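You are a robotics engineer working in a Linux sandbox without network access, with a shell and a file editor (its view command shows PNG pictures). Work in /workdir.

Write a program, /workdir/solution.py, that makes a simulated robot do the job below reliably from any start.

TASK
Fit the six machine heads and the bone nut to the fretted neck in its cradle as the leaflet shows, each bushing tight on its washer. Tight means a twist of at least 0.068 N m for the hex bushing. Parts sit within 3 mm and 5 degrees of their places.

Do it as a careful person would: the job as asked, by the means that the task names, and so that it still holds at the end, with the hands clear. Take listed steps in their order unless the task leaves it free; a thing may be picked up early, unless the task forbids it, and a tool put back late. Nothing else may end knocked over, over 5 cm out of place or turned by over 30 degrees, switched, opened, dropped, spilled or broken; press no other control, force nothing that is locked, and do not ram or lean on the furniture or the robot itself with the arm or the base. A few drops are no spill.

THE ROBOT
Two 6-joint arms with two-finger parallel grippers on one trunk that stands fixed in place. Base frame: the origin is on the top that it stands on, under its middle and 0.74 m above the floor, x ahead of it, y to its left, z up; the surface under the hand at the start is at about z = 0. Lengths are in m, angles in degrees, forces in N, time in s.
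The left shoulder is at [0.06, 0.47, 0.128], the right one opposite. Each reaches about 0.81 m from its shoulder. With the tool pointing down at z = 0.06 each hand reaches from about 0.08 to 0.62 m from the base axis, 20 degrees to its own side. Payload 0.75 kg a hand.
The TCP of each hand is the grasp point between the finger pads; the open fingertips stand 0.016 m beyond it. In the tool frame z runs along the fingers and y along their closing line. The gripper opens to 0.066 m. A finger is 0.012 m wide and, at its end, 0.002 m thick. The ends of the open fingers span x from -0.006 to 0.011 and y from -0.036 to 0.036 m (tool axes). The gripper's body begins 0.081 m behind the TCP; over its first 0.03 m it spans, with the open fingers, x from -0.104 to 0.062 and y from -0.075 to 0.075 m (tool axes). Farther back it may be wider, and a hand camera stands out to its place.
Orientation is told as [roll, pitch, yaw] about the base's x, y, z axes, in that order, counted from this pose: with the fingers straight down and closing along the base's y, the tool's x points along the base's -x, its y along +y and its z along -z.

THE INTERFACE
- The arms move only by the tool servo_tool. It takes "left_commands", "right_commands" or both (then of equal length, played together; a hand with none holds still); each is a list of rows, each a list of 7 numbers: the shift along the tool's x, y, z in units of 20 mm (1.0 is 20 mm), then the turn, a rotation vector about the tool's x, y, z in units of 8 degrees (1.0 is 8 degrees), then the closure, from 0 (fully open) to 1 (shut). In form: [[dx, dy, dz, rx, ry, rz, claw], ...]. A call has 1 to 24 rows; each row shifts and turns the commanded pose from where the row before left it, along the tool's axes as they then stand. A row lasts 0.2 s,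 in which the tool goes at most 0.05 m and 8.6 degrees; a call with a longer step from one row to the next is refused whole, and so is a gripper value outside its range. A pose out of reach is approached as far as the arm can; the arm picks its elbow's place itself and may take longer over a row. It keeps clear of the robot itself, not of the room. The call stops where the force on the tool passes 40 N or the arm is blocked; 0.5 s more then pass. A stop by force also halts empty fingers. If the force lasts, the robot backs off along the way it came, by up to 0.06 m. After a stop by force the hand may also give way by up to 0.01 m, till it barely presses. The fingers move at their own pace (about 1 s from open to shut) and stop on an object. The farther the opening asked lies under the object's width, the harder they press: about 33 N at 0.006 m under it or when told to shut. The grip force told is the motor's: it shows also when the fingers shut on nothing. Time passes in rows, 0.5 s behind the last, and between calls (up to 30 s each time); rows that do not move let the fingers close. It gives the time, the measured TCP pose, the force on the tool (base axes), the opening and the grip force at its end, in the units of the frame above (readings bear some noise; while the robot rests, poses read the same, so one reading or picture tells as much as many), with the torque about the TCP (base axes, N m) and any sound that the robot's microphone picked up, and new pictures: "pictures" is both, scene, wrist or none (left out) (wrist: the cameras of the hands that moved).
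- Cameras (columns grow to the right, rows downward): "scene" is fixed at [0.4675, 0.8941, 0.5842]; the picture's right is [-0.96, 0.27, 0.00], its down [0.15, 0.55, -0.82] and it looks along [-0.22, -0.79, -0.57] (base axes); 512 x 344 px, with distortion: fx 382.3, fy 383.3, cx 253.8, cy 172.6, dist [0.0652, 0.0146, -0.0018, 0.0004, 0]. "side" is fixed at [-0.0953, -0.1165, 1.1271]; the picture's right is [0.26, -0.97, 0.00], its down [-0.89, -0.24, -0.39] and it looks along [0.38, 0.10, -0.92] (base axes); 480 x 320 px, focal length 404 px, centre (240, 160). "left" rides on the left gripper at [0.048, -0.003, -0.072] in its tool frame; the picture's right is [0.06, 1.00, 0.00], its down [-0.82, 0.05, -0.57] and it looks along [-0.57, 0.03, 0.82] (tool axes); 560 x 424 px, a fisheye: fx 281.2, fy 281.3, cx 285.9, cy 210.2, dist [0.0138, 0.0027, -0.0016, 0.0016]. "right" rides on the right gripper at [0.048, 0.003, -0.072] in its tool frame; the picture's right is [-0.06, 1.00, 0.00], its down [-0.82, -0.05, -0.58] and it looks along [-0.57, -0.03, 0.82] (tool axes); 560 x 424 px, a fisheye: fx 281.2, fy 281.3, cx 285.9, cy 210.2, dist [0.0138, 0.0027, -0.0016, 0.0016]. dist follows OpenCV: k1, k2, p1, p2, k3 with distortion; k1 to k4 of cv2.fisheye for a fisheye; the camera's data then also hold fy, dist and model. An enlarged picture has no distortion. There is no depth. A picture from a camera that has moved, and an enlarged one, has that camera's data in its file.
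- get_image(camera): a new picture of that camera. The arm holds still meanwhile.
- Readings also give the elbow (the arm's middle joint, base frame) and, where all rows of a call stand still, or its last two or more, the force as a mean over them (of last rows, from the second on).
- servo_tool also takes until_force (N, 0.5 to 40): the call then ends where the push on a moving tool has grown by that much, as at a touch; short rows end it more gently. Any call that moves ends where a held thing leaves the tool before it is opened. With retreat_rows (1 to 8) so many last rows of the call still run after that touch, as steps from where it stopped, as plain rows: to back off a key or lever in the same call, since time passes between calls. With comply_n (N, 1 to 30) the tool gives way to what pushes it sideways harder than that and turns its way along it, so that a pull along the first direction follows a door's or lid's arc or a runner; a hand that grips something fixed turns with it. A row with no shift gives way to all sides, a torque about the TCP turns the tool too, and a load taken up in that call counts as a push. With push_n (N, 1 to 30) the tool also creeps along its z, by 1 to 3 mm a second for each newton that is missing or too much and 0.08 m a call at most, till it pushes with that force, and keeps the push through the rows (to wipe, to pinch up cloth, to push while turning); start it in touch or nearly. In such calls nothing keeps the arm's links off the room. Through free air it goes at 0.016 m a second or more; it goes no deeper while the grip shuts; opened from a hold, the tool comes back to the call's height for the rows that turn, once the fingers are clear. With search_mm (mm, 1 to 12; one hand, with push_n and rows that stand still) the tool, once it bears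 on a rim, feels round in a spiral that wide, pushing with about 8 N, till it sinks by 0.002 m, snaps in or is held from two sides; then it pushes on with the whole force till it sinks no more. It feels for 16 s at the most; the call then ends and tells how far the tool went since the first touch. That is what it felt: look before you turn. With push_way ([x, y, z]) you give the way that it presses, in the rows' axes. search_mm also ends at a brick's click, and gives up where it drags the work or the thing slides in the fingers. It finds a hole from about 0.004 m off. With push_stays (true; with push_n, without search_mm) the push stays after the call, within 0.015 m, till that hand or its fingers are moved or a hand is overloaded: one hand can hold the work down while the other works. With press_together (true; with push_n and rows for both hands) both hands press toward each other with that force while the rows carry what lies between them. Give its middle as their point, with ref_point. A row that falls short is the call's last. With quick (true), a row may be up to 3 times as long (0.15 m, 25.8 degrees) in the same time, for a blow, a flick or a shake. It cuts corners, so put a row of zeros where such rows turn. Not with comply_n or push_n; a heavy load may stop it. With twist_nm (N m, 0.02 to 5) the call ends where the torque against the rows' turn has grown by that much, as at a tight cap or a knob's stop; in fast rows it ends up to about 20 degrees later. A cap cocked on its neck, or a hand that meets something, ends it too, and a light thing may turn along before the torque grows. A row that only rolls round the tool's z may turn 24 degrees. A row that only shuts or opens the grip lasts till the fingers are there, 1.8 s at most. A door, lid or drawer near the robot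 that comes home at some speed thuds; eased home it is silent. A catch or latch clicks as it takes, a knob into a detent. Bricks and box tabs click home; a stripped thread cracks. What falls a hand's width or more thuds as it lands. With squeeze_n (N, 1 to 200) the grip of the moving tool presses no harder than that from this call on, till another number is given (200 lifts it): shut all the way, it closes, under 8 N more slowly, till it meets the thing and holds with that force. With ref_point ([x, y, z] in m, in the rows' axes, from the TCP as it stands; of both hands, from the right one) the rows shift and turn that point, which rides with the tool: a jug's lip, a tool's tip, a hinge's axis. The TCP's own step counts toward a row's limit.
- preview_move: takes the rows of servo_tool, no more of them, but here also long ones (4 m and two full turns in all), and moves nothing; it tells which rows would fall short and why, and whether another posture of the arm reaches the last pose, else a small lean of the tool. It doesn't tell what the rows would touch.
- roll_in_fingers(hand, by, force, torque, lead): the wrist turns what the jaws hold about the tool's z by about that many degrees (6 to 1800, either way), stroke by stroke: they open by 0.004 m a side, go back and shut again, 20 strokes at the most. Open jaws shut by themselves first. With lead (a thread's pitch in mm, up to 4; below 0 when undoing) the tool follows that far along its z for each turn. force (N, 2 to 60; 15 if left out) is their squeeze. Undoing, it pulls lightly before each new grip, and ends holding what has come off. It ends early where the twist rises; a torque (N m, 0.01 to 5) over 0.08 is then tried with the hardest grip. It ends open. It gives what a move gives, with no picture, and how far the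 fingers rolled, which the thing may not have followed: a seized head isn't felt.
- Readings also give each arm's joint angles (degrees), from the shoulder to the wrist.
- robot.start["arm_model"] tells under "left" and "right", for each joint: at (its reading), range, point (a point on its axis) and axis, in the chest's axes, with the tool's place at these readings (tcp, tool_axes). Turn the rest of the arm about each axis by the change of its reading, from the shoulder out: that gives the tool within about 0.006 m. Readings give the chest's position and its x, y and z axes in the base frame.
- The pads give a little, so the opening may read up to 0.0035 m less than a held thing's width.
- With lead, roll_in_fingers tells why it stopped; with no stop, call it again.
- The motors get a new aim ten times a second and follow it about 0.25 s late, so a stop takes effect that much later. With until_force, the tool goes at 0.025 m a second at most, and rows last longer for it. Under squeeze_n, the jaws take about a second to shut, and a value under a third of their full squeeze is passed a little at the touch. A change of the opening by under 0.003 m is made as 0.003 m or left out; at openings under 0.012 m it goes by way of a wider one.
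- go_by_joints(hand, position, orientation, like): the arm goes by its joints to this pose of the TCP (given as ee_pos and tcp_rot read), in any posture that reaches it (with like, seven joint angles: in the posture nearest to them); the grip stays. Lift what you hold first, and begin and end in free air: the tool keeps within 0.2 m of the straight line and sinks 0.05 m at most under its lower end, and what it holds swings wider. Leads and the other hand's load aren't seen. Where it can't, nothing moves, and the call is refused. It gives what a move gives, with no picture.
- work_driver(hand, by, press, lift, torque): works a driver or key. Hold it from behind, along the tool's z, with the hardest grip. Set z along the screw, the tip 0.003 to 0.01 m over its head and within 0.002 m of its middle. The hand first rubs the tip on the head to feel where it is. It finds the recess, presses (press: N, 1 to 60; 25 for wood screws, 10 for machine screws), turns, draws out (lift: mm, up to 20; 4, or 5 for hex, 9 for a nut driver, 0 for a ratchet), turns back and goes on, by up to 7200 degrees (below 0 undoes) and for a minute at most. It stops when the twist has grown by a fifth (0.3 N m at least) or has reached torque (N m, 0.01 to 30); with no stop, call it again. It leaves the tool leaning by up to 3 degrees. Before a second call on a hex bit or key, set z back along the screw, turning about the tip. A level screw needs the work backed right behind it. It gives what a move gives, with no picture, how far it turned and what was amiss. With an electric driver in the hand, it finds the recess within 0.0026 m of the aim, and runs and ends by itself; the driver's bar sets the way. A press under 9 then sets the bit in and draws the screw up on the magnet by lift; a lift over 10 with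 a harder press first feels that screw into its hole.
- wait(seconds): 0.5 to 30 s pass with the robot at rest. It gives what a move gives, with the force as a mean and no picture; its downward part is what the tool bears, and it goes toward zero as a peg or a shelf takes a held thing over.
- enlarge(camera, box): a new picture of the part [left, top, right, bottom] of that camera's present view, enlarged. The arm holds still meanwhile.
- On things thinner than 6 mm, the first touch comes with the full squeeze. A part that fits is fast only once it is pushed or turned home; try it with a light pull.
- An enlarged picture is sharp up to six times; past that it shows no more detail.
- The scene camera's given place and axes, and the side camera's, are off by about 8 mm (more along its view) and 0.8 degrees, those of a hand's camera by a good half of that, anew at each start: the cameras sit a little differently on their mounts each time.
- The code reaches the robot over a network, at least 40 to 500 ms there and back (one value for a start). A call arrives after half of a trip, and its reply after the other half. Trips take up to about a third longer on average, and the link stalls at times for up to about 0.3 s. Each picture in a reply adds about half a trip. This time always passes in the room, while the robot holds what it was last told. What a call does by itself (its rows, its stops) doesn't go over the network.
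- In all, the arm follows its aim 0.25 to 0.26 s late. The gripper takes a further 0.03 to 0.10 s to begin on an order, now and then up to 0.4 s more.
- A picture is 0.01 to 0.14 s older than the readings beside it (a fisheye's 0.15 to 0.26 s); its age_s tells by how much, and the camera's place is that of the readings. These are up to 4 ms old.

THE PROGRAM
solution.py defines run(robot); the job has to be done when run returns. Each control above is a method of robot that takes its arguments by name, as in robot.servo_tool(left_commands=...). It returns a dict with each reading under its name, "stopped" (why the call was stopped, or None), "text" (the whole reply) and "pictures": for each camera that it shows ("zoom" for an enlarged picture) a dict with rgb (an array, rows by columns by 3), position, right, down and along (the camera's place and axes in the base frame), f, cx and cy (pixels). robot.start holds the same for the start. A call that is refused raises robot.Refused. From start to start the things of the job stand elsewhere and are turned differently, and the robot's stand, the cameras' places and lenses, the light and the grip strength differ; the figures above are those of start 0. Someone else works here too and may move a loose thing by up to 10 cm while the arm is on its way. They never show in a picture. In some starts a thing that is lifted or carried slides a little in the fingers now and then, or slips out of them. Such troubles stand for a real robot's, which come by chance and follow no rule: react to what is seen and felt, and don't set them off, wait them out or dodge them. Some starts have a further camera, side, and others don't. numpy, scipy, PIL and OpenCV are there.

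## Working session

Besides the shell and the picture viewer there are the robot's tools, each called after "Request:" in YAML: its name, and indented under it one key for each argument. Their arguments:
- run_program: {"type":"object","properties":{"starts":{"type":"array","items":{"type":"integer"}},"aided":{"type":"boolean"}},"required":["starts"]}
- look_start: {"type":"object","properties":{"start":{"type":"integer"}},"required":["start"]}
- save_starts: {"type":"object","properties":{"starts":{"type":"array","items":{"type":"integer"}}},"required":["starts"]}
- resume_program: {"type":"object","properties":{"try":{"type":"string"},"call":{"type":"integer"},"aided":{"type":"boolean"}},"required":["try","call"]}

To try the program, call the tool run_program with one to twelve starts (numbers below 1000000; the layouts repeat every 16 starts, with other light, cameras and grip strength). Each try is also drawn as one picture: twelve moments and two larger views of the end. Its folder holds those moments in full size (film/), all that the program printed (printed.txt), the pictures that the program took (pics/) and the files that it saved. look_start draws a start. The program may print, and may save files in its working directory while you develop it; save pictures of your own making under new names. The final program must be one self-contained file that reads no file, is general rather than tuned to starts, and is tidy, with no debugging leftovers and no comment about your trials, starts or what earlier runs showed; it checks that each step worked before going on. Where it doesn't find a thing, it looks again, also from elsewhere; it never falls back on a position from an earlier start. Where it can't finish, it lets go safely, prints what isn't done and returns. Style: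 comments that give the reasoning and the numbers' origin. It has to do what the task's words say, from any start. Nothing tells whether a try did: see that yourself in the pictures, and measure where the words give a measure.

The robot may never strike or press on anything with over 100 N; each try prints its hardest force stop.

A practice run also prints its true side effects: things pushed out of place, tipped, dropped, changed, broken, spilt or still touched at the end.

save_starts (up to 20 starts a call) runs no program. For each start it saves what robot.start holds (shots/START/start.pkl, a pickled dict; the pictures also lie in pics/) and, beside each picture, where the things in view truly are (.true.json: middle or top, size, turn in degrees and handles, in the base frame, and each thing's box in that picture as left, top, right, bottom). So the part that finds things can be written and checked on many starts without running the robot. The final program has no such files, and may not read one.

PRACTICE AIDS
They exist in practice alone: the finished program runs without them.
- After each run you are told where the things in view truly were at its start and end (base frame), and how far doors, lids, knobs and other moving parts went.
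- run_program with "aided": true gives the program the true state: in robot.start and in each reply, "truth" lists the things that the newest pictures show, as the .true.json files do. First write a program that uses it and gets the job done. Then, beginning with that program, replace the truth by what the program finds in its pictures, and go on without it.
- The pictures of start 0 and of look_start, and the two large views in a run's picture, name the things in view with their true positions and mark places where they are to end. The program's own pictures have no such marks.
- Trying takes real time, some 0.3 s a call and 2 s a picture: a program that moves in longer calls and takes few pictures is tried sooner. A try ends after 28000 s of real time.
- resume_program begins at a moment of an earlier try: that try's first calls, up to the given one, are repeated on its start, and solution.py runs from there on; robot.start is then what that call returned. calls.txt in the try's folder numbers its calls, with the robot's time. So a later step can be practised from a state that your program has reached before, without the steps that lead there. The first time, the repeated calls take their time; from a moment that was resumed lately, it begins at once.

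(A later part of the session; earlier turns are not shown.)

```bash
cd /workdir && cat dev/j_job.py
```

```text
# ---------------------------------------------------------------- the job

POCKET_DEPTH = 5.0
NECK_SEAT = pose(Z * (11 - POCKET_DEPTH))  # the headstock lies on the 11 mm housings
POST_TOP = 29.0  # over the neck's back, as are the following heights
WASHER_TOP = HEADSTOCK_TOP + 1.5
POST_RINGS = [circle(radius, height) for radius, height in ((3, 16), (3, 21.9), (2.25, 24), (3, 26), (3, 27.6), (2, POST_TOP))]
POST_TOPS = sum((Shape().stack(POST_RINGS, drawn=[5]).moved(pose(post)) for post in POSTS), Shape())
KNOB = Shape().stack(POST_RINGS[2:], drawn=[2, 3])  # the end of a post, which shows above a bushing
HEADSTOCK_MIDDLE = (0, -10, HEADSTOCK_TOP)
STANDING, HANGING = (3, 3, 3, 0.7, 0.7, 0.7), (3, 3, 5, 0.7, 0.7, 0.7)  # how far the guess of a large thing's pose may be off
SCREWING = np.array([2.0, 0, TIP])  # near the wrist's axis, yet so far onto the pads that they span a flat of the hex


def is_tight(twists):
    """The torque reads with a spread of 0.03 N m, so the mean of three readings has to reach twice the 0.068 N m asked."""
    return len(twists) >= 3 and np.mean(twists[-3:]) > 0.14


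class Job(Hands):
    def survey(self):
        self.bench = Bench()
        self.calibrate()
        self.bench.find_wall(*self.find_large(["neck", "strip", "leaflet"], 5))
        self.bench.parts += [Part(WASHER, self.bench.frames["strip"] @ pose(peg)) for peg in PEGS]
        self.find_parts([HEAD, BUSHING, NUT])

    def loose(self, kind):
        """A part of this kind that is still to be fitted."""
        if self.held:
            return self.held
        if self.bench.lacks(kind) and not (self.sought and self.bench.loose(kind)):
            if kind is WASHER:
                self.find_washers()
            if self.bench.lacks(kind):
                self.find_parts([kind], self.last_seen)
            self.sought = True
        if not self.bench.loose(kind):
            raise Mishap("a %s is not in sight" % kind.name)
        return self.bench.loose(kind)[0]

    def see_large(self, arm, name, spot=(0, 0, 0), radius=70, slack=STANDING, shape=None, without=(), others=()):
        frame = self.bench.frames[name]
        found = self.see(arm, shape or Bench.SHAPES[name], frame, slack, apply(frame, spot), radius, [name, *without], others=others)
        if found.share < 0.65:
            raise Mishap("the %s is not where it was" % name)
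        return found.frame

    def see_nest(self, arm, spot=None):
        return self.see_large(arm, "nest")

    def see_strip(self, arm, spot):
        return self.see_large(arm, "strip", spot, 60, shape=Bench.SHAPES["strip"] + PEG_TOPS)

    def see_neck(self, arm, spot, shape=Bench.SHAPES["neck"] + POST_TOPS, slack=STANDING):
        """The pose of the neck on the heads, whose posts stand within 0.3 mm of the middle of its holes."""
        return self.see_large(arm, "neck", spot, 60, slack, shape, [part for part in self.bench.parts if part.kind is HEAD])

    def put(self, part, work, seats, foot, depth, wide, enough, across=(0, 0, 0)):
        """Lowers a part into the seat on the work that suits the arms best, and gives the arm and that seat.

        The part's foot meets a rim depth mm before it is home; it has to come within wide mm of its line, and enough mm
        past the rim. The hand lands up to 1 mm off by chance, so a part that stays on the rim is lifted and tried again.
        A slot is too narrow for that: a pressing hand drifts outward, so it lands short and is drawn across the slot.
        """
        frame, see_work = self.bench.frames[work], {"nest": self.see_nest, "neck": self.see_neck, "strip": self.see_strip}[work]
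        goal = self.bring(part, [frame @ seat for seat in seats])
        arm, seat, outward = self.holder, inverse(frame) @ goal, frame[:3, :3] @ across
        outward *= np.sign(outward @ (goal[:3, 3] - arm.shoulder))
        for _ in range(5):
            self.travel(arm, arm.over(goal @ self.hold, apply(inverse(self.hold), foot), depth + 16))
            goal = see_work(arm, seat[:3, 3]) @ seat
            if not self.see_held(arm) and part.kind is not WASHER:  # a washer's thin edges are easily lost among the posts
                raise Mishap("the %s does not show in the fingers" % part.kind.name)
            if not np.isfinite(self.fitness([shifted(goal, Z * 1.5)])[0]):
                raise Mishap("a %s has shifted in the fingers" % part.kind.name)
            tool, point = shifted(goal, -0.9 * outward) @ self.hold, apply(inverse(self.hold), foot)
            if gap(arm.tool, tool)[1] > 12:
                continue  # the arm's errors change with its posture, so after a large turn it has to look again
            self.descend(arm, arm.over(tool, point, depth), point, wide, 1.3, 2.7)
            sunk = self.sink(arm, point, apply(tool, point), depth)
            if sunk <= enough and outward.any():
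                self.check(arm, arm.push(6, 4 * outward))
                sunk = depth - (apply(arm.tool, point) - apply(tool, point))[2]
                note("drawn", sunk, apply(arm.tool, point) - apply(goal, foot), arm.force)
            if sunk > enough:
                self.see_held(arm)  # the hand also sinks where the rim tips the part over in the fingers
                off, miss = inverse(goal) @ part.frame, apply(part.frame, foot) - apply(goal, foot)
                note("sunk", sunk, miss, np.degrees(np.arccos(off[2, 2])))
                if off[2, 2] > np.cos(np.radians(10)) and np.linalg.norm(miss[:2]) < 2.5 and miss[2] < depth - enough + 1:
                    self.release(arm)
                    return arm, seat
            self.rise(arm, 22 + max(sunk, 0))
        raise Mishap("a %s does not go into its place" % part.kind.name)

    def press(self, spot, force, drag=(0, 0, 0)):
        """Presses on a spot of the neck with shut fingers."""
        planner = self.planner()
        tools = [self.bench.frames["neck"] @ pose(spot, tool_axes(yaw, lean)) @ pose(-FINGERTIPS)
                 for yaw in (0, 90, 180, 270) for lean in (0, 15, 30)]
        arm, tool = min(itertools.product(self.arms, tools), key=lambda way: planner.cost(way[0], shifted(way[1], Z * 5), 0) + way[1][2, 2])
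        self.travel(arm, arm.over(tool, FINGERTIPS, HOVER), 30)
        tool = self.see_neck(arm, spot, Bench.SHAPES["neck"], HANGING) @ inverse(self.bench.frames["neck"]) @ tool
        arm.set_opening(0)
        self.descend(arm, shifted(tool, Z * 3), FINGERTIPS, 0.7, 1.2)
        self.check(arm, arm.push(force, drag))
        note("pressed", apply(arm.tool, FINGERTIPS) - apply(tool, FINGERTIPS), arm.force)
        self.rise(arm)

    def fit_head(self, post):
        part, seat = self.loose(HEAD), pose(post - Z * POCKET_DEPTH, turn(Z, 0 if post[0] > 0 else 180))
        arm, _ = self.put(part, "nest", [seat], (0, 0, 0), POCKET_DEPTH, 0.4, 2.5)
        goal = self.see_nest(arm) @ seat
        seen = self.see_part(arm, part, (2, 2, 2, 5, 5, 5), 4)
        off = inverse(goal) @ part.frame
        note("SEATED head", off[:3, 3], np.degrees(turn_vector(off[:3, :3])))
        # From above, a head's height reads up to 3 mm too great; on the rim it would be 5 mm more.
        if not seen or np.linalg.norm(off[:2, 3]) > 2.5 or off[2, 3] > 4.2 or gap(off, pose())[1] > 7:
            raise Mishap("a machine head does not sit in its pocket")
        part.frame, part.fitted = self.bench.frames["nest"] @ seat, True

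    def take_neck(self):
        """The right hand takes the neck by its middle, while the left camera looks at the headstock and the nest."""
        frames, watcher, arm = self.bench.frames, self.left, self.right
        planner, goal, before = self.planner("neck"), frames["nest"] @ NECK_SEAT, frames["neck"]
        grip = NECK.grips[np.argmin(np.minimum(planner.costs(NECK, before), 50)[1] + planner.costs(NECK, goal)[1])]
        self.travel(watcher, watcher.viewpoint(apply(goal, [0, 0, 30]), 230, -75, 15, 15), OPEN)
        self.travel(arm, shifted(before @ grip.hold, Z * 40), grip.gape + 4, alone=False)
        try:
            frames["neck"] = self.see_large(watcher, "neck", HEADSTOCK_MIDDLE, 95, others=[goal, shifted(before, -Z * before[2, 3])])
        except Mishap:
            self.find_large(["neck"], 3, before[:3, 3])
            raise
        if gap(before, frames["neck"])[0] > 10 or gap(before, frames["neck"])[1] > 3:
            raise Mishap("the neck has been moved")
        if np.linalg.norm((before - goal)[:2, 3]) > 70:  # else it covers the nest
            frames["nest"] = self.see_nest(watcher)
        self.close_on(arm, Part(NECK, self.see_large(arm, "neck", grip.spot, 50, (3, 3, 3, 0.5, 0.5, 1))), grip)

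    def watch_neck(self):
        """Sets the hold on the neck from the left camera, and tells how far its holes are off the posts, its angle and its height."""
        frames = self.bench.frames
        frames["neck"] = self.held.frame
        frames["neck"] = self.held.frame = self.see_large(self.left, "neck", HEADSTOCK_MIDDLE, 95, (6, 6, 10, 2, 2, 2), others=self.swung(Y, (3, 6, 10)))
        self.hold = inverse(frames["neck"]) @ self.right.tool
        off = inverse(frames["nest"] @ NECK_SEAT) @ frames["neck"]
        note("neck off", off[:3, 3], np.degrees(turn_vector(off[:3, :3])), self.right.force)
        return np.linalg.norm((apply(off, POSTS) - POSTS)[:, :2], axis=1).max(), gap(off, pose())[1], off[2, 3]

    def lower_neck(self):
        """The posts are 2 mm thinner than the holes all round, and their tips 1 mm more."""
        arm, start, goal = self.right, self.held.frame, self.bench.frames["nest"] @ NECK_SEAT

        def move(frame, height, wide=np.inf):
            self.check(arm, arm.follow([shifted(frame, Z * height) @ self.hold], step=12))
            seen = self.watch_neck()
            if seen[0] > wide:
                self.check(arm, arm.settle(inverse(self.hold)[:3, 3], apply(goal, Z * height), 0.6, 3, tries=3))
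                seen = self.watch_neck()
            return seen

        for frame, height in ((start, 25), (start, (goal - start)[2, 3] + 50), (goal, 50), (goal, 42)):
            move(frame, height)
        for tries in range(8):
            miss, angle, _ = move(goal, 35 + 3 * (tries % 2), 1.3)
            if miss < 1.3 + 0.1 * tries and angle < 1 + 0.1 * tries:
                break
        else:
            raise Mishap("the neck's holes do not come over the posts")
        for height in (28, 20, 13, 7, 1, -2, -5):
            if move(goal, height, 1.1 if height > 5 else np.inf)[2] < 1.5:
                break
        self.release(arm)

    def seat_neck(self):
        """The holes are only 0.3 mm wider than the heads' collars, so the neck may hang on them till it is pressed and drawn home."""
        frames, drag = self.bench.frames, np.zeros(3)
        for force in (10, 12, 14, 16):
            self.press((0, 20, HEADSTOCK_TOP), force, drag)
            lying, frames["neck"] = frames["neck"], frames["nest"] @ NECK_SEAT
            arm = self.look_across(apply(frames["neck"], Z * HEADSTOCK_TOP), (-60, -90, -30))
            neck = self.see_large(arm, "neck", Z * HEADSTOCK_TOP, 65, HANGING, others=[lying])
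            off = inverse(self.see_neck(arm, Z * HEADSTOCK_TOP, POST_TOPS, HANGING)) @ neck
            note("SEATED neck", off[:3, 3], np.degrees(turn_vector(off[:3, :3])), "from nest", (inverse(frames["neck"]) @ neck)[:3, 3])
            if off[2, 3] < 1.7:
                return
            drag, frames["neck"] = -frames["neck"][:3, :2] @ unit(off[:2, 3]) * 4, neck
        raise Mishap("the neck does not lie on the heads")

    def fit_neck(self):
        if not self.held:
            self.take_neck()
        self.lower_neck()
        self.seat_neck()

    def see_on_post(self, arm, part, post, heights, play):
        """Sets the pose of a part that sits on a post at about one of the heights over the neck's back, and gives the picture."""
        for yaws in ((), (-60, -30), (-120, -90)):
            if yaws:
                arm = self.look_across(apply(self.bench.frames["neck"], post + Z * HEADSTOCK_TOP), yaws)
            neck = self.see_neck(arm, post + Z * HEADSTOCK_TOP)
            view = arm.look(apply(neck, post + Z * (np.mean(heights) + 1)), 14)
            screens = arm.screens() + POST_TOPS.moved(neck).solids + [neck_solids()[0].moved(neck)] * (part.kind is BUSHING)
            found = max((fit([view], part.kind.shape, neck @ pose(post + Z * height, turn(Z, yaw)), (play, play, 1, 2, 2, 15), [screens])
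                         for height in heights for yaw in ((0, 20, 40) if part.kind is BUSHING else (0,))), key=lambda one: one.share)
            off = inverse(neck) @ found.frame
            note("ON POST", part.kind.name, found.share, off[:3, 3] - post, np.degrees(turn_vector(off[:3, :3])), view=view, items=[(part.kind.shape, found.frame)], screens=screens)
            if found.share > 0.66:
                part.frame = found.frame
                return view, neck
        self.lose(part)
        raise Mishap("a %s does not show on its post" % part.kind.name)

    def gauge_bushing(self, arm, part, post):
        """Sets the pose of a bushing on its post, and gives the height of its hex over the washer.

        Its size in the picture tells that only to 2 mm; where the line of sight to it meets the post tells it to 0.3 mm.
        The washer's four rings tell how far off the headstock is better than the part of its outline that shows.
        """
        view, neck = self.see_on_post(arm, part, post, np.arange(WASHER_TOP, 29, 2), 0.3)
        seat = neck @ pose(post + Z * HEADSTOCK_TOP)
        washer = fit([view], WASHER.shape, seat, (2, 2, 3, 0.5, 0.5, 1), [arm.screens() + part.solids()], hunt=2, reach=1)
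        if washer.share < 0.55:
            raise Mishap("no washer shows under a bushing")
        neck = shifted(neck, Z * (washer.frame - seat)[2, 3])
        knob = fit([view], KNOB, neck @ pose(post), (2, 2, 0.3, 0.3, 0.3, 0.3), hunt=2, reach=1).frame
        eye, top = apply(inverse(knob), [view.frame[:3, 3], apply(part.frame, Z * 4.5)])
        sight = top - eye
        place = eye - sight * (eye[:2] @ sight[:2]) / (sight[:2] @ sight[:2]) - Z * 4.5
        part.frame = pose(apply(knob, place), part.frame[:3, :3])
        note("GAUGE", place, "washer", washer.share, (washer.frame - seat)[2, 3])
        return place[2] - WASHER_TOP

    def put_over_post(self, part, post, height, foot, step):
        """Threads a part onto a post, down to a height at which the fingers still clear the headstock, and lets it slide on."""
        seats = [pose(post + Z * height, turn(Z, yaw)) for yaw in range(0, 360, step)]
        return self.put(part, "neck", seats, np.array([0, 0, foot]), POST_TOP - height - foot, 0.4, 4.0)[0]

    def put_on_peg(self, part):
        """Puts an overturned washer on a bare peg, unless it is on one."""
        strip = self.bench.frames["strip"]
        pegs = sorted(PEGS, key=lambda peg: np.linalg.norm(apply(strip, peg) - self.left.shoulder))
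        taken = [[other for other in self.bench.parts if np.linalg.norm((other.frame[:3, 3] - apply(strip, peg))[:2]) < 12] for peg in pegs]
        if self.held or [part] not in taken or part.frame[2, 3] < 14:
            bare = [peg for peg, parts in zip(pegs, taken) if parts in ([], [part])]
            seats = [pose(peg, turn(Z, yaw)) @ UPSIDE_DOWN for peg in bare[:2] for yaw in range(0, 360, 45)]
            part.frame = strip @ self.put(part, "strip", seats, (0, 0, 1.5), PEG_TOP, 0.6, 1.0)[1]

    def turn_over(self, part):
        """Takes an overturned washer aslant, for which only a peg leaves room.

        The hand then leans the other way, till the washer is 19 degrees past the upright, and lets it tip onto the table.
        """
        arm = self.left
        if not (self.held and self.grip in ASLANT):
            self.put_on_peg(part)
            planner = self.planner(part)
            costs = [planner.cost(arm, part.frame @ grip.hold, grip.gape) + grip.cost for grip in ASLANT]
            if not np.isfinite(min(costs)):
                raise Mishap("there is no room to turn a washer over")
            self.take(arm, part, ASLANT[np.argmin(costs)])
        planner, lean = self.planner(), 109 - np.degrees(np.arccos(self.grip.hold[2, 2]))
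        points = np.vstack([hand_points(self.grip.gape), apply(inverse(self.hold), WASHER.hull)])
        tools = [pose(place, tool_axes(yaw, lean)) @ pose(-FINGERTIPS) for place in planner.free_places()[:2] for yaw in range(0, 360, 15)]
        tools = [shifted(tool, Z * (1 - apply(tool, points)[:, 2].min())) for tool in tools]
        costs = [planner.cost(arm, tool, self.grip.gape, lean=70) for tool in tools]
        if not np.isfinite(min(costs)):
            raise Mishap("there is no room to turn a washer over")
        self.travel(arm, arm.over(tools[np.argmin(costs)], FINGERTIPS, HOVER))
        self.descend(arm, tools[np.argmin(costs)], FINGERTIPS, 2, 0.8)
        note("TURNED", np.degrees(np.arccos(part.frame[2, 2])), apply(part.frame, WASHER.hull)[:, 2].min(), part.frame[:3, 3])
        self.release(arm)
        self.lose(part)

    def upright_washer(self):
        """A loose washer with its chamfers up; one that has fallen may lie upside down."""
        for _ in range(5):
            part = self.loose(WASHER)
            if (self.origin if self.held else part.frame)[2, 2] > 0:
                return part
            self.turn_over(part)
        raise Mishap("a washer keeps falling upside down")

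    def fit_washer(self, post):
        part = self.upright_washer()
        self.see_on_post(self.put_over_post(part, post, HEADSTOCK_TOP + 4.5, 0, 30), part, post, [HEADSTOCK_TOP], 1.0)
        part.fitted = True

    def run_down(self, arm, part, height):
        """Screws a bushing on in strokes of the wrist, and tells whether it came tight."""
        seat, flats = part.frame[:3, 3] - Z * height, heading(part.frame[:3, 0])
        for stroke in range(int(height * 360 / 300) + 3):  # the pitch is 1 mm, and a stroke 300 degrees
            back = wrap(heading(arm.tool[:3, 0]) - flats, 60)
            self.check(arm, arm.roll(back - 60 * np.floor((arm.joints[5] + back - LOWEST[5]) / 60)))
            tips = seat + Z * max(3.0, height)  # on the 4.5 mm hex, but well off the thin washer, which they would wedge down
            if stroke:
                self.check(arm, arm.settle(SCREWING, tips, 0.8, 0.6, tries=5))
            else:
                self.descend(arm, shifted(arm.tool, tips - apply(arm.tool, SCREWING)), SCREWING, 0.8, 0.6)
            arm.set_opening(0)
            self.check(arm, arm.ease_down())
            before, twists, at = arm.joints[5], [], apply(arm.tool, SCREWING) - tips
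            stop = arm.roll(HIGHEST[5] - before, twist_nm=0.06)
            note("stroke", arm.joints[5] - before, arm.opening, arm.twist(), arm.force, at, apply(arm.tool, SCREWING) - tips)
            while stop and "torque" in stop and len(twists) < 14 and arm.joints[5] < HIGHEST[5] and not is_tight(twists):
                self.check(arm, arm.roll(3))
                twists.append(arm.twist())
            if twists: note("  twists", np.array(twists), arm.opening)
            height, flats, gripped = height - (arm.joints[5] - before) / 360, heading(arm.tool[:3, 0]), 8 < arm.opening < 10.2
            arm.set_opening(22)
            if is_tight(twists) or not gripped:
                break
        self.rise(arm, 14)
        return gripped and is_tight(twists)

    def fit_bushing(self, post):
        part, arm, tight, neck = self.loose(BUSHING), self.left, False, self.bench.frames["neck"]
        if self.held or np.linalg.norm((part.frame[:3, 3] - apply(neck, post))[:2]) > 5:
            self.put_over_post(part, post, 27, -8.45, 15)
        axes = neck[:3, :3] @ tool_axes(heading(apply(neck, post) - arm.shoulder))
        hover = pose(apply(neck, post + Z * (POST_TOP + TIP + 9)), axes)
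        for _ in range(5):
            self.travel(arm, hover, 22, [part])
            height = self.gauge_bushing(arm, part, post)
            if tight and height < 0.7:
                part.fitted = True
                return
            if gap(arm.tool, hover)[0] > 20:
                self.travel(arm, hover, 22, [part])
            tight = self.run_down(arm, part, height)
        raise Mishap("a bushing does not come tight")

    def fit_nut(self):
        part = self.loose(NUT)
        _, seat = self.put(part, "neck", [pose(SLOT, turn(Z, yaw)) for yaw in (0, 180)], (0, 0, 0), FRETBOARD_TOP - SLOT[2], 0.5, 1.5, Y)
        self.press(SLOT + Z * 10, 10)
        arm = self.look_across(apply(self.bench.frames["neck"], SLOT), (-90, -70, -50))
        part.frame = goal = self.see_neck(arm, SLOT) @ seat
        seen = self.see_part(arm, part, (2, 0.3, 2, 2, 3, 1), 4, [shifted(goal, Z * 4)])  # the slot leaves it 0.3 mm of play
        off = inverse(goal) @ part.frame
        note("SEATED nut", off[:3, 3], np.degrees(turn_vector(off[:3, :3])))
        if not seen or gap(off, pose())[0] > 2.5 or gap(off, pose())[1] > 4.5:
            raise Mishap("the nut does not sit in its slot")
        part.fitted = True

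    def steps(self):
        """The leaflet's steps in its order, each with a name."""
        def six(name, step):
            return [("%s %d" % (name, k + 1), functools.partial(step, post)) for k, post in enumerate(POSTS)]
        return [("finding the parts", self.survey), *six("machine head", self.fit_head), ("neck", self.fit_neck),
                *six("washer", self.fit_washer), *six("bushing", self.fit_bushing), ("nut", self.fit_nut)]

    def attempt(self, step):
        """Does a step, trying again after a mishap; a part that has failed twice in the same grip is taken anew."""
        in_hand = 0
        for _ in range(12):
            try:
                if in_hand > 1 and self.held.kind is not NECK:
                    self.put_aside()
                    in_hand = 0
                return step()
            except Mishap as mishap:
                note("MISHAP", mishap)
                reason = mishap
                self.recover()
                in_hand = in_hand + 1 if self.held else 0
        raise Failed(reason)

    def leave(self):
        """Puts down what is held, and takes the hands clear of the work."""
        if self.held:
            self.put_aside()
        for arm in self.arms:
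            self.travel(arm, PARKED[arm.side], OPEN, alone=False)

    def let_go(self):
        """Where a held part cannot be taken to a bare place, it is lowered till it meets what lies under it."""
        if self.held:
            arm, height = self.holder, apply(self.held.frame, self.held.kind.hull)[:, 2].min()
            arm.follow([shifted(arm.tool, -Z * height)], step=10, until_force=10)
            arm.set_opening(self.grip.gape)
            arm.follow([shifted(arm.tool, Z * HOVER)])
```

```bash
cd /workdir && cat dev/i_hands.py
```

```text
# ---------------------------------------------------------------- looking, taking and putting

# Where the left hand stands to see the table, as x, y, yaw and lean; the later ones look behind what hid something.
LOOKOUTS = [(400, 120, 0, -5), (180, 60, -30, -10), (230, 330, -20, -10), (400, 400, 0, -10), (540, 380, 0, -5),
            (440, 160, -70, 0), (520, 250, -20, 5), (300, 520, 20, -10), (250, 150, -90, -10), (330, 250, 30, -10), (500, 520, 0, 0),
            (170, 260, -110, -10), (290, 420, 145, 0)]
# The looks at the nest that tell an arm's errors: distance, yaw from the way that the arm points, lean, angle off the fingers.
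NEST_LOOKS = [(200, 0, 0, 15), (200, 0, 25, 30), (200, -70, 0, 15), (200, -90, 25, 30), (330, 0, 0, 50), (200, 55, 25, 30),
              (200, 120, 0, 15), (200, 0, -30, 28)]


class Hands:
    def __init__(self, robot):
        self.robot, self.bench = robot, Bench()
        self.left, self.right = self.arms = [Arm(robot, side) for side in ("left", "right")]
        self.left.other, self.right.other = self.right, self.left
        self.held = self.holder = self.origin = None  # the part in a hand, that hand's arm, and where the part lay
        self.grip = self.hold = None  # how it was taken, and the tool's pose in its frame
        self.last_seen, self.sought = None, True  # where a part was last lost from sight, and whether it was sought since
        self.rounds = 0  # of the lookouts

    def planner(self, *without):
        return Planner(self.bench, self.arms, (self.held, *without))

    def travel(self, arm, goal, opening=None, without=(), alone=True):
        """Takes a hand, with what it holds, over everything to a pose; the other arm first gets out of the way."""
        if alone and gap(arm.other.tool, PARKED[arm.other.side])[0] > 30:
            self.travel(arm.other, PARKED[arm.other.side], alone=False)
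        points = hand_points(round(max(arm.opening, opening or 0)))
        if self.holder is arm:
            points = np.vstack([points, apply(inverse(self.hold), self.held.kind.hull)])
        way = self.planner(*without).way(arm, goal, points)
        if opening is not None:
            arm.claw = 1 - min(opening, OPEN) / OPEN
        self.check(arm, arm.follow(way, rest=1))

    def holds(self, arm):
        """Whether a part is between the fingers; those that miss a washer shut on its peg, of 11 mm at most."""
        return arm.opening > (11.5 if self.held.kind is WASHER else 1.5)

    def check(self, arm, stop=None):
        if self.holder is arm:
            self.held.frame = arm.tool @ inverse(self.hold)
            if not self.holds(arm):
                raise Mishap("the %s slipped from the fingers" % self.held.kind.name)
        if stop:
            raise Mishap("a move was stopped: %s" % stop)

    def free_looks(self, arm, tools):
        relief = self.planner().wide
        return [tool for tool in tools if arm.reaches(tool) and relief.room(apply(tool, hand_points(OPEN))) > 30]

    def look_from(self, tools):
        """Takes the left hand to the first of these poses that is free."""
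        tools = self.free_looks(self.left, tools)
        if not tools:
            raise Mishap("the left hand finds no place to look from")
        self.travel(self.left, tools[0], OPEN)
        return self.left

    def look_across(self, point, yaws):
        """Takes the left camera to where it sees a point from 45 degrees above, toward one of the headings."""
        return self.look_from([self.left.viewpoint(point, 170, yaw, 25, 20) for yaw in yaws])

    def lookouts(self, near=None):
        """Takes the left hand from lookout to lookout, and gives all pictures so far with what screens them."""
        views, screens, arm = [], [], self.left
        swing = (0, 25, -25)[self.rounds % 3]  # each round sees things a little differently, past the fingers
        tools = [pose((x, y, 230), tool_axes(yaw + swing, lean)) for x, y, yaw, lean in LOOKOUTS]
        if near is not None:
            close = [arm.viewpoint(near * [1, 1, 0], 270, heading(near - arm.shoulder) + yaw + swing, 5, 25) for yaw in (0, 75, -75)]
            tools = close + sorted(tools, key=lambda tool: np.linalg.norm(tool[:2, 3] - near[:2]))
        for tool in self.free_looks(arm, tools):
            self.travel(arm, tool, OPEN)
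            views.append(arm.look())
            screens.append(arm.screens())
            note("lookout", view=views[-1])
            yield views, screens
        self.rounds += 1

    def find_large(self, names, least, near=None):
        for views, screens in self.lookouts(near):
            if len(views) >= least and self.bench.find_large(views, screens, names):
                return views, screens
        raise Failed("not in sight: " + " or ".join(names))

    def find_parts(self, kinds, near=None):
        for views, _ in self.lookouts(near):
            self.bench.find_parts(self.left, views[-1], kinds, near)
            if not any(map(self.bench.lacks, kinds)):
                return

    def find_washers(self):
        """Finds the strip anew, and looks which of its pegs carry a washer."""
        bench, arm, before = self.bench, self.left, self.bench.frames["strip"]
        bench.parts = [part for part in bench.parts if part.kind is not WASHER or part.fitted]
        self.find_large(["strip"], 3, before[:3, 3])
        if gap(before, bench.frames["strip"])[1] > 90:  # without its washers it looks much the same both ways round
            bench.frames["strip"] = bench.frames["strip"] @ pose(rotation=turn(Z, 180))
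        middle = bench.frames["strip"][:3, 3]
        # Seen that far ahead of the fingers, no peg hides behind them.
        self.look_from([arm.viewpoint(middle, 240, heading(middle - arm.shoulder) + yaw, lean, 45) for yaw in (0, 40, -40) for lean in (-15, 0, -30)])
        frames = [bench.frames["strip"] @ pose(peg) for peg in PEGS + PINS]
        fits = [self.see(arm, WASHER.shape, frame, RESTING, frame[:3, 3], 14, hunt=4, others=[frame @ UPSIDE_DOWN]) for frame in frames]
        fits = sorted(fits, key=lambda found: -found.support)[:bench.lacks(WASHER)]
        bench.parts += [Part(WASHER, found.frame) for found in fits if found.share > 0.76 and found.count > 30]

    def calibrate(self):
        for arm in self.arms:
            find_eye(arm)
        # Till the arm's errors are known its pictures disagree, so each is searched by itself.
        if not any(self.bench.find_large(views[-1:], screens[-1:], ["nest"]) for views, screens in self.lookouts()):
            raise Failed("the nest is not in sight")
        sightings, frames, shape = [], self.bench.frames, Bench.SHAPES["nest"]
        for arm in self.arms:
            for distance, yaw, lean, off in NEST_LOOKS:
                middle = frames["nest"][:3, 3]
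                bearing = heading(middle - arm.shoulder)
                tool = arm.viewpoint(middle, distance, bearing + yaw, lean, off)
                # A look that is out of reach is swung about the nest, toward the shoulder.
                swung = [pose(middle, turn(turn(Z, bearing) @ Y, -angle)) @ pose(-middle) @ tool for angle in (0, 10, 20, 30)]
                for tool in self.free_looks(arm, swung)[:1]:
                    self.travel(arm, tool)
                    view, screens = arm.look(middle, 80), [arm.screens()]
                    found = fit([view], shape, frames["nest"], (10, 10, 10, 4, 4, 4), screens, hunt=30, reach=4)
                    found = fit([view], shape, found.frame, (10, 10, 10, 3, 3, 3), screens)
                    note("nest", arm.side, found.share, found.frame[:3, 3] - middle, gap(found.frame, frames["nest"])[1], view=view, items=[(shape, found.frame)])
                    if found.share > 0.72:
                        sightings.append((arm, arm.joints, inverse(view.frame) @ found.frame))
                        frames["nest"] = find_offsets(self.arms, sightings)
            note("offsets", arm.offsets)
            if sum(sighting[0] is arm for sighting in sightings) < 3:
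                raise Failed("the %s camera does not show the nest" % arm.side)

    def see(self, arm, shape, guess, slack, point, radius, without=(), hunt=8.0, others=()):
        """Fits a shape to an enlarged picture of the ball about a point; the fingers and other things screen it."""
        view, screens = arm.look(point, radius), arm.screens() + self.bench.screens(point, radius, without)
        found = best_fit(view, shape, guess, slack, screens, hunt, others)
        note("see", found.share, found.count, "moved", apply(found.frame, apply(inverse(guess), point)) - point, np.degrees(turn_vector(found.frame[:3, :3] @ guess[:3, :3].T)), view=view, items=[(shape, found.frame)], screens=screens)
        return found

    def see_part(self, arm, part, slack, hunt, others=()):
        """Sets a part's pose from a close look, and tells whether it was seen about where it was thought to be."""
        middle = part.kind.hull.min(0) / 2 + part.kind.hull.max(0) / 2
        radius = np.linalg.norm(part.kind.hull - middle, axis=1).max() + hunt / 2 + 1
        found = self.see(arm, part.kind.shape, part.frame, slack, apply(part.frame, middle), radius, [part], hunt, others)
        if found.share > 0.68:
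            part.frame = found.frame
        return found.share > 0.68

    def swung(self, axis, angles):
        """The poses of the held part, had it swung either way about an axis of the tool through the pads."""
        spot = apply(inverse(self.hold), self.grip.spot)
        return [self.holder.tool @ pose(spot, turn(axis, sign * angle)) @ pose(-spot) @ inverse(self.hold)
                for angle in angles for sign in (-1, 1)]

    def see_held(self, arm):
        """Sets how the part lies in the fingers, and tells whether it showed; it may have slid, swung or rolled there."""
        others = self.swung(Y, (15, 35, 60)) + self.swung(Z, (25, 45)) + [self.held.frame @ pose(rotation=turn(Z, 30))]
        seen = self.see_part(arm, self.held, (2, 2, 2, 6, 6, 6), 5, others)
        self.hold = inverse(self.held.frame) @ arm.tool
        note("in hand", seen, (self.hold @ inverse(self.grip.hold))[:3, 3], np.degrees(turn_vector(self.grip.hold[:3, :3].T @ self.hold[:3, :3])))
        return seen

    def descend(self, arm, tool, point, wide=0.6, high=0.6, over=0.0):
        """Lowers the hand to a pose, with a point of it (in the tool's frame) that close to its place, or over mm short of it.

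        The last mm are gone in steps that each mend the side error, so that the shoulder need not turn back.
        """
        goal = apply(tool, point)
        start = min(7.0, (apply(arm.tool, point) - goal)[2] - 3)
        self.check(arm, arm.follow([between(arm.tool, arm.over(tool, point, start), part) for part in (0.4, 0.8, 1)], step=12))
        trail = []
        for height in np.arange(start - 2.5, over + 0.5, -2.5):
            trail.append(apply(arm.tool, point) - goal)
            self.check(arm, arm.settle(point, goal + Z * height, wide, 1.0, tries=1))
        trail.append(apply(arm.tool, point) - goal)
        self.check(arm, arm.settle(point, goal, wide, high, over))
        note("descend", *[t.round(1) for t in trail], "->", apply(arm.tool, point) - goal, gap(arm.tool, tool)[1])

    def sink(self, arm, point, goal, depth):
        """Lowers a point of the hand past a rim to its goal depth mm under that, and tells how far under the rim it got.

        Till it is past the rim only the shoulder moves, which keeps the aim best.
        """
        lead, height, trail = 0.0, (apply(arm.tool, point) - goal)[2], []
        for _ in range(14):
            if height < 0.8 or lead > STALL:
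                break
            step, before = min(3.0, height + 0.5), height
            self.check(arm, arm.nudge(arm.steer(point, goal + Z * (height - step), np.inf if height > depth - 1.5 else 1.0)[0]))
            height = (apply(arm.tool, point) - goal)[2]
            lead = max(0.0, lead + step - before + height) * (height < depth + 1.2 or before - height < 0.7)
            trail.append(np.r_[apply(arm.tool, point) - goal, lead].round(1))
        note("sink", depth, *trail)
        return depth - height

    def rise(self, arm, height=HOVER):
        self.check(arm, arm.follow([shifted(arm.tool, Z * height * part) for part in (0.15, 0.4, 0.7, 1)]))

    def close_on(self, arm, part, grip):
        point = apply(inverse(grip.hold), grip.spot)
        self.descend(arm, part.frame @ grip.hold, point)
        if np.linalg.norm(apply(arm.tool, point) - apply(part.frame, grip.spot)) > 4:
            part.setbacks += [(arm, grip)] * 2  # as where the robot keeps the hand off itself, which it will do again
            raise Mishap("the fingers do not get to the %s" % part.kind.name)
        for claw in (arm.claw, 1.0) if grip.bite == FEELING else ():  # the fingertips come down on what it lies on, and shut along that
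            arm.claw = claw
            self.check(arm, arm.push(4))
        self.held, self.holder, self.origin, self.grip, self.hold = part, arm, part.frame, grip, inverse(part.frame) @ arm.tool
        self.hold = self.hold @ pose(Y * apply(inverse(self.hold), grip.spot)[1])  # the closing fingers centre it
        arm.set_opening(0)
        note("gripped", arm.opening, arm.reply[arm.side + "_gripper_force"])
        if not self.holds(arm):
            self.release(arm)
            raise Mishap("the fingers missed the %s" % part.kind.name)

    def take(self, arm, part, grip):
        part.setbacks.append((arm, grip))  # so that another grip is preferred if this ends in a mishap
        self.travel(arm, arm.over(part.frame @ grip.hold, apply(inverse(grip.hold), grip.spot), HOVER), grip.gape, [part])
        before = part.frame
        if not self.see_part(arm, part, RESTING, 8):
            self.lose(part)
            raise Mishap("a %s is no longer where it was" % part.kind.name)
        if gap(before, part.frame)[0] > 7 or gap(before, part.frame)[1] > 12:
            part.setbacks.clear()
            raise Mishap("a %s has been moved" % part.kind.name)
        self.close_on(arm, part, grip)
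        part.setbacks.pop()
        self.rise(arm)
        self.see_held(arm)

    def release(self, arm):
        self.held = self.holder = None
        arm.set_opening(self.grip.gape)
        self.rise(arm)

    def lose(self, part):
        self.bench.parts = [other for other in self.bench.parts if other is not part]
        self.last_seen, self.sought = part.frame[:3, 3], False

    def set_down(self, stop):
        """Puts the held part down in a resting pose; if it has swung in the fingers, it tips back by itself."""
        arm, part, tool = self.holder, self.held, self.grip.letting_go(stop)
        lowest = min(apply(tool @ inverse(self.hold), part.kind.hull)[:, 2].min(), apply(tool, hand_points(0))[:, 2].min())
        tool = shifted(tool, Z * (apply(stop, part.kind.hull)[:, 2].min() + 0.5 - lowest))
        point = apply(inverse(self.hold), self.grip.spot)
        self.travel(arm, arm.over(tool, point, HOVER))
        self.descend(arm, tool, point, 2, 0.8)
        self.release(arm)
        part.frame = shifted(stop, (part.frame[:3, 3] - stop[:3, 3]) * [1, 1, 0])

    def put_aside(self):
        """Frees the hand: a small part goes to a bare place on the table, the neck back to where it lay."""
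        self.held.setbacks.append((self.holder, self.grip))
        self.set_down(self.origin if self.held.kind is NECK else self.planner().rest(self.holder, self.held.kind, self.grip))

    def recover(self):
        """After a mishap: gets the hands off the work, and forgets the place of a part that has fallen."""
        for arm in self.arms:
            if arm.tool[2, 3] < 110:
                arm.follow([shifted(arm.tool, Z * height) for height in (4, 10, 18, 25)])
        if self.held and not self.holds(self.holder):
            note("LOST", self.held.kind.name, self.held.frame[:3, 3], view=self.holder.look())
            self.lose(self.held)
            self.held = self.holder = None

    def fitness(self, goals):
        """The cost of putting the held part on each goal as it now lies in the fingers; the last 2 mm it may slide."""
        spot, planner = apply(inverse(self.hold), self.grip.spot), self.planner()
        sound = self.grip in self.held.kind.fitting and abs(spot[0] - PAD) < 4.5 and spot[2] < TIP + 0.7
        return [planner.cost(self.holder, shifted(goal @ self.hold, Z * 2), self.grip.gape, 10) if sound else np.inf for goal in goals]

    def bring(self, part, goals):
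        """Takes a part in a grip that suits one of the goals, if need be after putting it down elsewhere."""
        for _ in range(5):
            stop = None
            if not self.held:
                move = self.planner(part).move(part, goals)
                if move is None:  # it may come free when the others are gone; if it does not, it may have been seen wrongly
                    self.lose(part) if part.deferred else self.bench.parts.sort(key=lambda other: other is part)
                    part.deferred = True
                    break
                arm, grip, stop = move
                self.take(arm, part, grip)
            costs = self.fitness(goals)
            if min(costs) < (np.inf if stop is None else 3):
                return goals[np.argmin(costs)]
            if stop is None:
                self.put_aside()
            else:
                self.set_down(stop)
                part.setbacks.clear()
        raise Mishap("no grip on a %s suits its place" % part.kind.name)
```

```bash
cd /workdir && grep -n "CHECKPOINT" runs/039_start167/log.txt | tail -9; awk '/CHECKPOINT.* 18|CHECKPOINT 18/{f=1} f' runs/039_start167/log.txt | cut -c1-260 | head -70
```

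```text
281:[467 612] CHECKPOINT 10
298:[504 657] CHECKPOINT 11
315:[533 688] CHECKPOINT 12
332:[566 726] CHECKPOINT 13
368:[672 890] CHECKPOINT 14
407:[788 1082] CHECKPOINT 15
450:[900 1262] CHECKPOINT 16
489:[1020 1459] CHECKPOINT 17
533:[1148 1670] CHECKPOINT 18
[1148 1670] CHECKPOINT 18
[1148 1670] plan bushing [508.44  71.04   3.85] cost 1.75 direct left grip 613
[1150 1677] see 0.97 229 moved [0.31 1.09 1.85] [-0.33 -0.73  0.02] #223
[1156 1684] descend [-0.7 -2.4  9.5] [-1.7 -2.   4. ] [-1.2 -0.5  2.9] -> [-0.12  0.72 -0.53] 0.37
[1157 1685] gripped 10.40 22.80
[1159 1687] see 0.97 202 moved [ 0.   -0.45  0.56] [-8.09  0.2  -3.64] #224
[1159 1687] in hand True [0.75 0.39 1.1 ] [-4.85  7.39 -0.88]
[1167 1698] descend [-1.9 -0.9  7.6] [-2.3 -0.4  5.6] [-1.4 -1.1  2.4] -> [-0.37 -1.29  0.85] 0.31
[1169 1701] plan bushing [242.63 210.21   4.94] cost 2.50 direct left grip 283
[1171 1707] see 0.94 243 moved [-1.38  0.18  1.05] [-0.48  1.11 -3.16] #225
[1177 1713] descend [ 0.2 -0.7  6.1] [-1.1 -0.4  4. ] [-0.2 -1.3  2.7] -> [ 0.14 -0.09 -0.78] 0.48
[1178 1714] gripped 10.40 22.80
[1180 1716] see 0.95 279 moved [-0.17  0.05  0.34] [-0.05 -0.1  -0.17] #226
[1180 1716] in hand True [1.04 0.47 0.07] [-0.26  0.29 -0.51]
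[1183 1723] see 0.91 333 moved [-1.08  0.22  0.15] [0.22 0.   0.5 ] #227
[1184 1723] see 0.93 280 moved [-0.13 -0.06 -0.05] [-0.01  0.03 -0.12] #228
[1184 1723] in hand True [0.9  0.41 0.11] [-0.36  0.33 -0.58]
[1188 1728] descend [-1.9 -0.   5.7] [-1.1  0.7  4.3] -> [ 0.61 -0.16  1.86] 0.51
[1192 1732] sink 10.45 [0.3 0.4 9.6 0.3] [0.1 0.8 6.  0. ] [0.8 0.2 3.7 0.7] [0.2 0.8 0.4 0.4]
[1193 1732] see 0.93 278 moved [0.07 0.03 0.02] [-0.01 -0.    0.04] #229
[1193 1732] in hand True [0.97 0.44 0.1 ] [-0.32  0.33 -0.56]
[1193 1732] sunk 10.01 [0.32 0.81 0.46] 0.15
[1198 1742] see 0.89 182 moved [-0.76  0.55  0.08] [ 0.61 -0.3   0.38] #230
[1199 1742] ON POST bushing 0.91 [-0.49  0.32 22.8 ] [-0.13  0.03 -0.72] #231
[1199 1742] GAUGE [-0.01 -0.01 21.36] washer 0.86 0.26
[1205 1751] descend [2.3 0.3 5.6] [0.6 2.2 1.7] [ 0.  -2.4  4.3] -> [0.63 0.28 0.62] 0.40
[1207 1756] stroke 283.56 9.30 0.03 [-2.5  1.   3.2] [0.52 0.32 0.11] [ 0.49 -0.12 -0.7 ]
[1211 1764] stroke 299.63 9.30 0.07 [-2.2  1.9  0.5] [ 0.52 -0.67  0.09] [ 0.71 -0.96 -0.5 ]
[1215 1773] stroke 299.24 9.30 0.06 [-1.1 -0.3 -0.3] [ 0.59  0.07 -0.58] [ 1.09 -0.47 -0.67]
[1225 1790] stroke 299.19 9.30 0.05 [-5.7  8.2  1.6] [ 0.47  0.55 -0.54] [ 0.26  0.06 -1.27]
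[1232 1803] stroke 299.81 9.30 0.02 [-2.8  2.8  0.1] [ 0.17  0.42 -0.23] [ 0.37  0.1  -0.85]
[1240 1814] SOUND heard: thud
[1241 1818] stroke 299.66 9.30 0.02 [-2.9  2.1  5.3] [ 0.75  1.24 -1.95] [ 1.16  0.75 -1.85]
[1250 1834] stroke 300.16 9.30 -0.02 [ 0.6 -2.3  2.1] [-0.03 -0.57 -2.05] [ 2.33 -1.23 -2.22]
[1257 1847] stroke 299.32 9.60 0.14 [-3.3  4.9  6.9] [ 0.36  0.32 -0.13] [ 1.71  0.66 -1.45]
[1264 1858] STOPPED servo_tool stopped in row 5 (left hand): the torque grew by the amount asked; the commanded pose is now the measured one
[1264 1858] stroke 72.31 9.60 0.04 [-0.5  1.4 -0.7] [ 0.11  0.61 -1.45] [-1.74  2.01 -1.83]
[1278 1870]   twists [ 0.09  0.1   0.09  0.12  0.1   0.08  0.13  0.09  0.13  0.1   0.11  0.07  0.07 -0.  ] 9.30
[1285 1878] STOPPED servo_tool stopped in row 4 (left hand): the torque grew by the amount asked; the commanded pose is now the measured one
[1285 1878] stroke 57.02 9.30 -0.03 [-2.6  3.6  0.9] [ 0.11 -0.62 -0.65] [-2.33  0.74 -1.44]
[1299 1889]   twists [0.11 0.16 0.11 0.11 0.1  0.12 0.1  0.08 0.12 0.12 0.12 0.12 0.06 0.1 ] 9.30
[1303 1894] see 0.86 178 moved [-0.68  0.85  0.99] [ 0.56 -0.18  0.25] #232
[1304 1894] ON POST bushing 0.88 [ 0.09  1.49 15.26] [-1.43  0.82 50.66] #233
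[1304 1894] MISHAP no washer shows under a bushing
[1307 1898] see 0.85 177 moved [-1.27  0.25  0.92] [ 0.61 -0.27  0.18] #234
[1308 1898] ON POST bushing 0.87 [ 0.62  1.72 15.25] [-1.69  0.15 -9.24] #235
[1308 1898] MISHAP no washer shows under a bushing
[1311 1902] see 0.84 181 moved [-0.75  1.13  0.32] [ 0.74 -0.15  0.4 ] #236
[1312 1902] ON POST bushing 0.88 [ 0.32  1.12 16.71] [-1.68 -0.19 -9.45] #237
[1312 1902] MISHAP no washer shows under a bushing
[1315 1906] see 0.85 178 moved [-0.61  0.75  0.98] [ 0.63 -0.24  0.24] #238
[1316 1906] ON POST bushing 0.87 [ 0.02  1.52 15.42] [-1.44 -0.34 -9.14] #239
[1316 1906] MISHAP no washer shows under a bushing
[1319 1910] see 0.88 181 moved [-0.59  0.62  0.56] [ 0.73 -0.19  0.29] #240
[1320 1910] ON POST bushing 0.87 [ 0.05  1.48 15.6 ] [-1.59 -0.08 -9.34] #241
[1320 1910] MISHAP no washer shows under a bushing
[1323 1914] see 0.85 179 moved [-1.31  0.73  0.07] [ 0.66 -0.07  0.29] #242
[1324 1914] ON POST bushing 0.85 [ 1.04  1.52 16.85] [-1.68 -0.06 -9.34] #243
[1324 1914] MISHAP no washer shows under a bushing
[1327 1918] see 0.86 190 moved [-0.45  0.94  1.11] [ 0.75 -0.4   0.24] #244
[1328 1918] ON POST bushing 0.90 [-0.26  1.03 16.21] [-1.77  0.2  -9.21] #245
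[1328 1918] MISHAP no washer shows under a bushing
[1331 1922] see 0.88 180 moved [-0.65  1.04  0.54] [ 0.63 -0.17  0.21] #246
[1332 1922] ON POST bushing 0.87 [ 0.17  1.35 15.84] [-1.64 -0.11 -9.27] #247
[1332 1922] MISHAP no washer shows under a bushing
[1335 1926] see 0.84 181 moved [-0.64  0.66  0.89] [ 0.56 -0.08  0.25] #248
[1336 1926] ON POST bushing 0.87 [ 0.07  1.5  15.54] [-1.42  0.28 50.75] #249
[1336 1926] MISHAP no washer shows under a bushing
[1339 1930] see 0.86 176 moved [-0.68  0.92  0.67] [0.42 0.08 0.18] #250
[1340 1930] ON POST bushing 0.88 [ 0.02  1.41 15.83] [-1.39  0.4  50.67] #251
```

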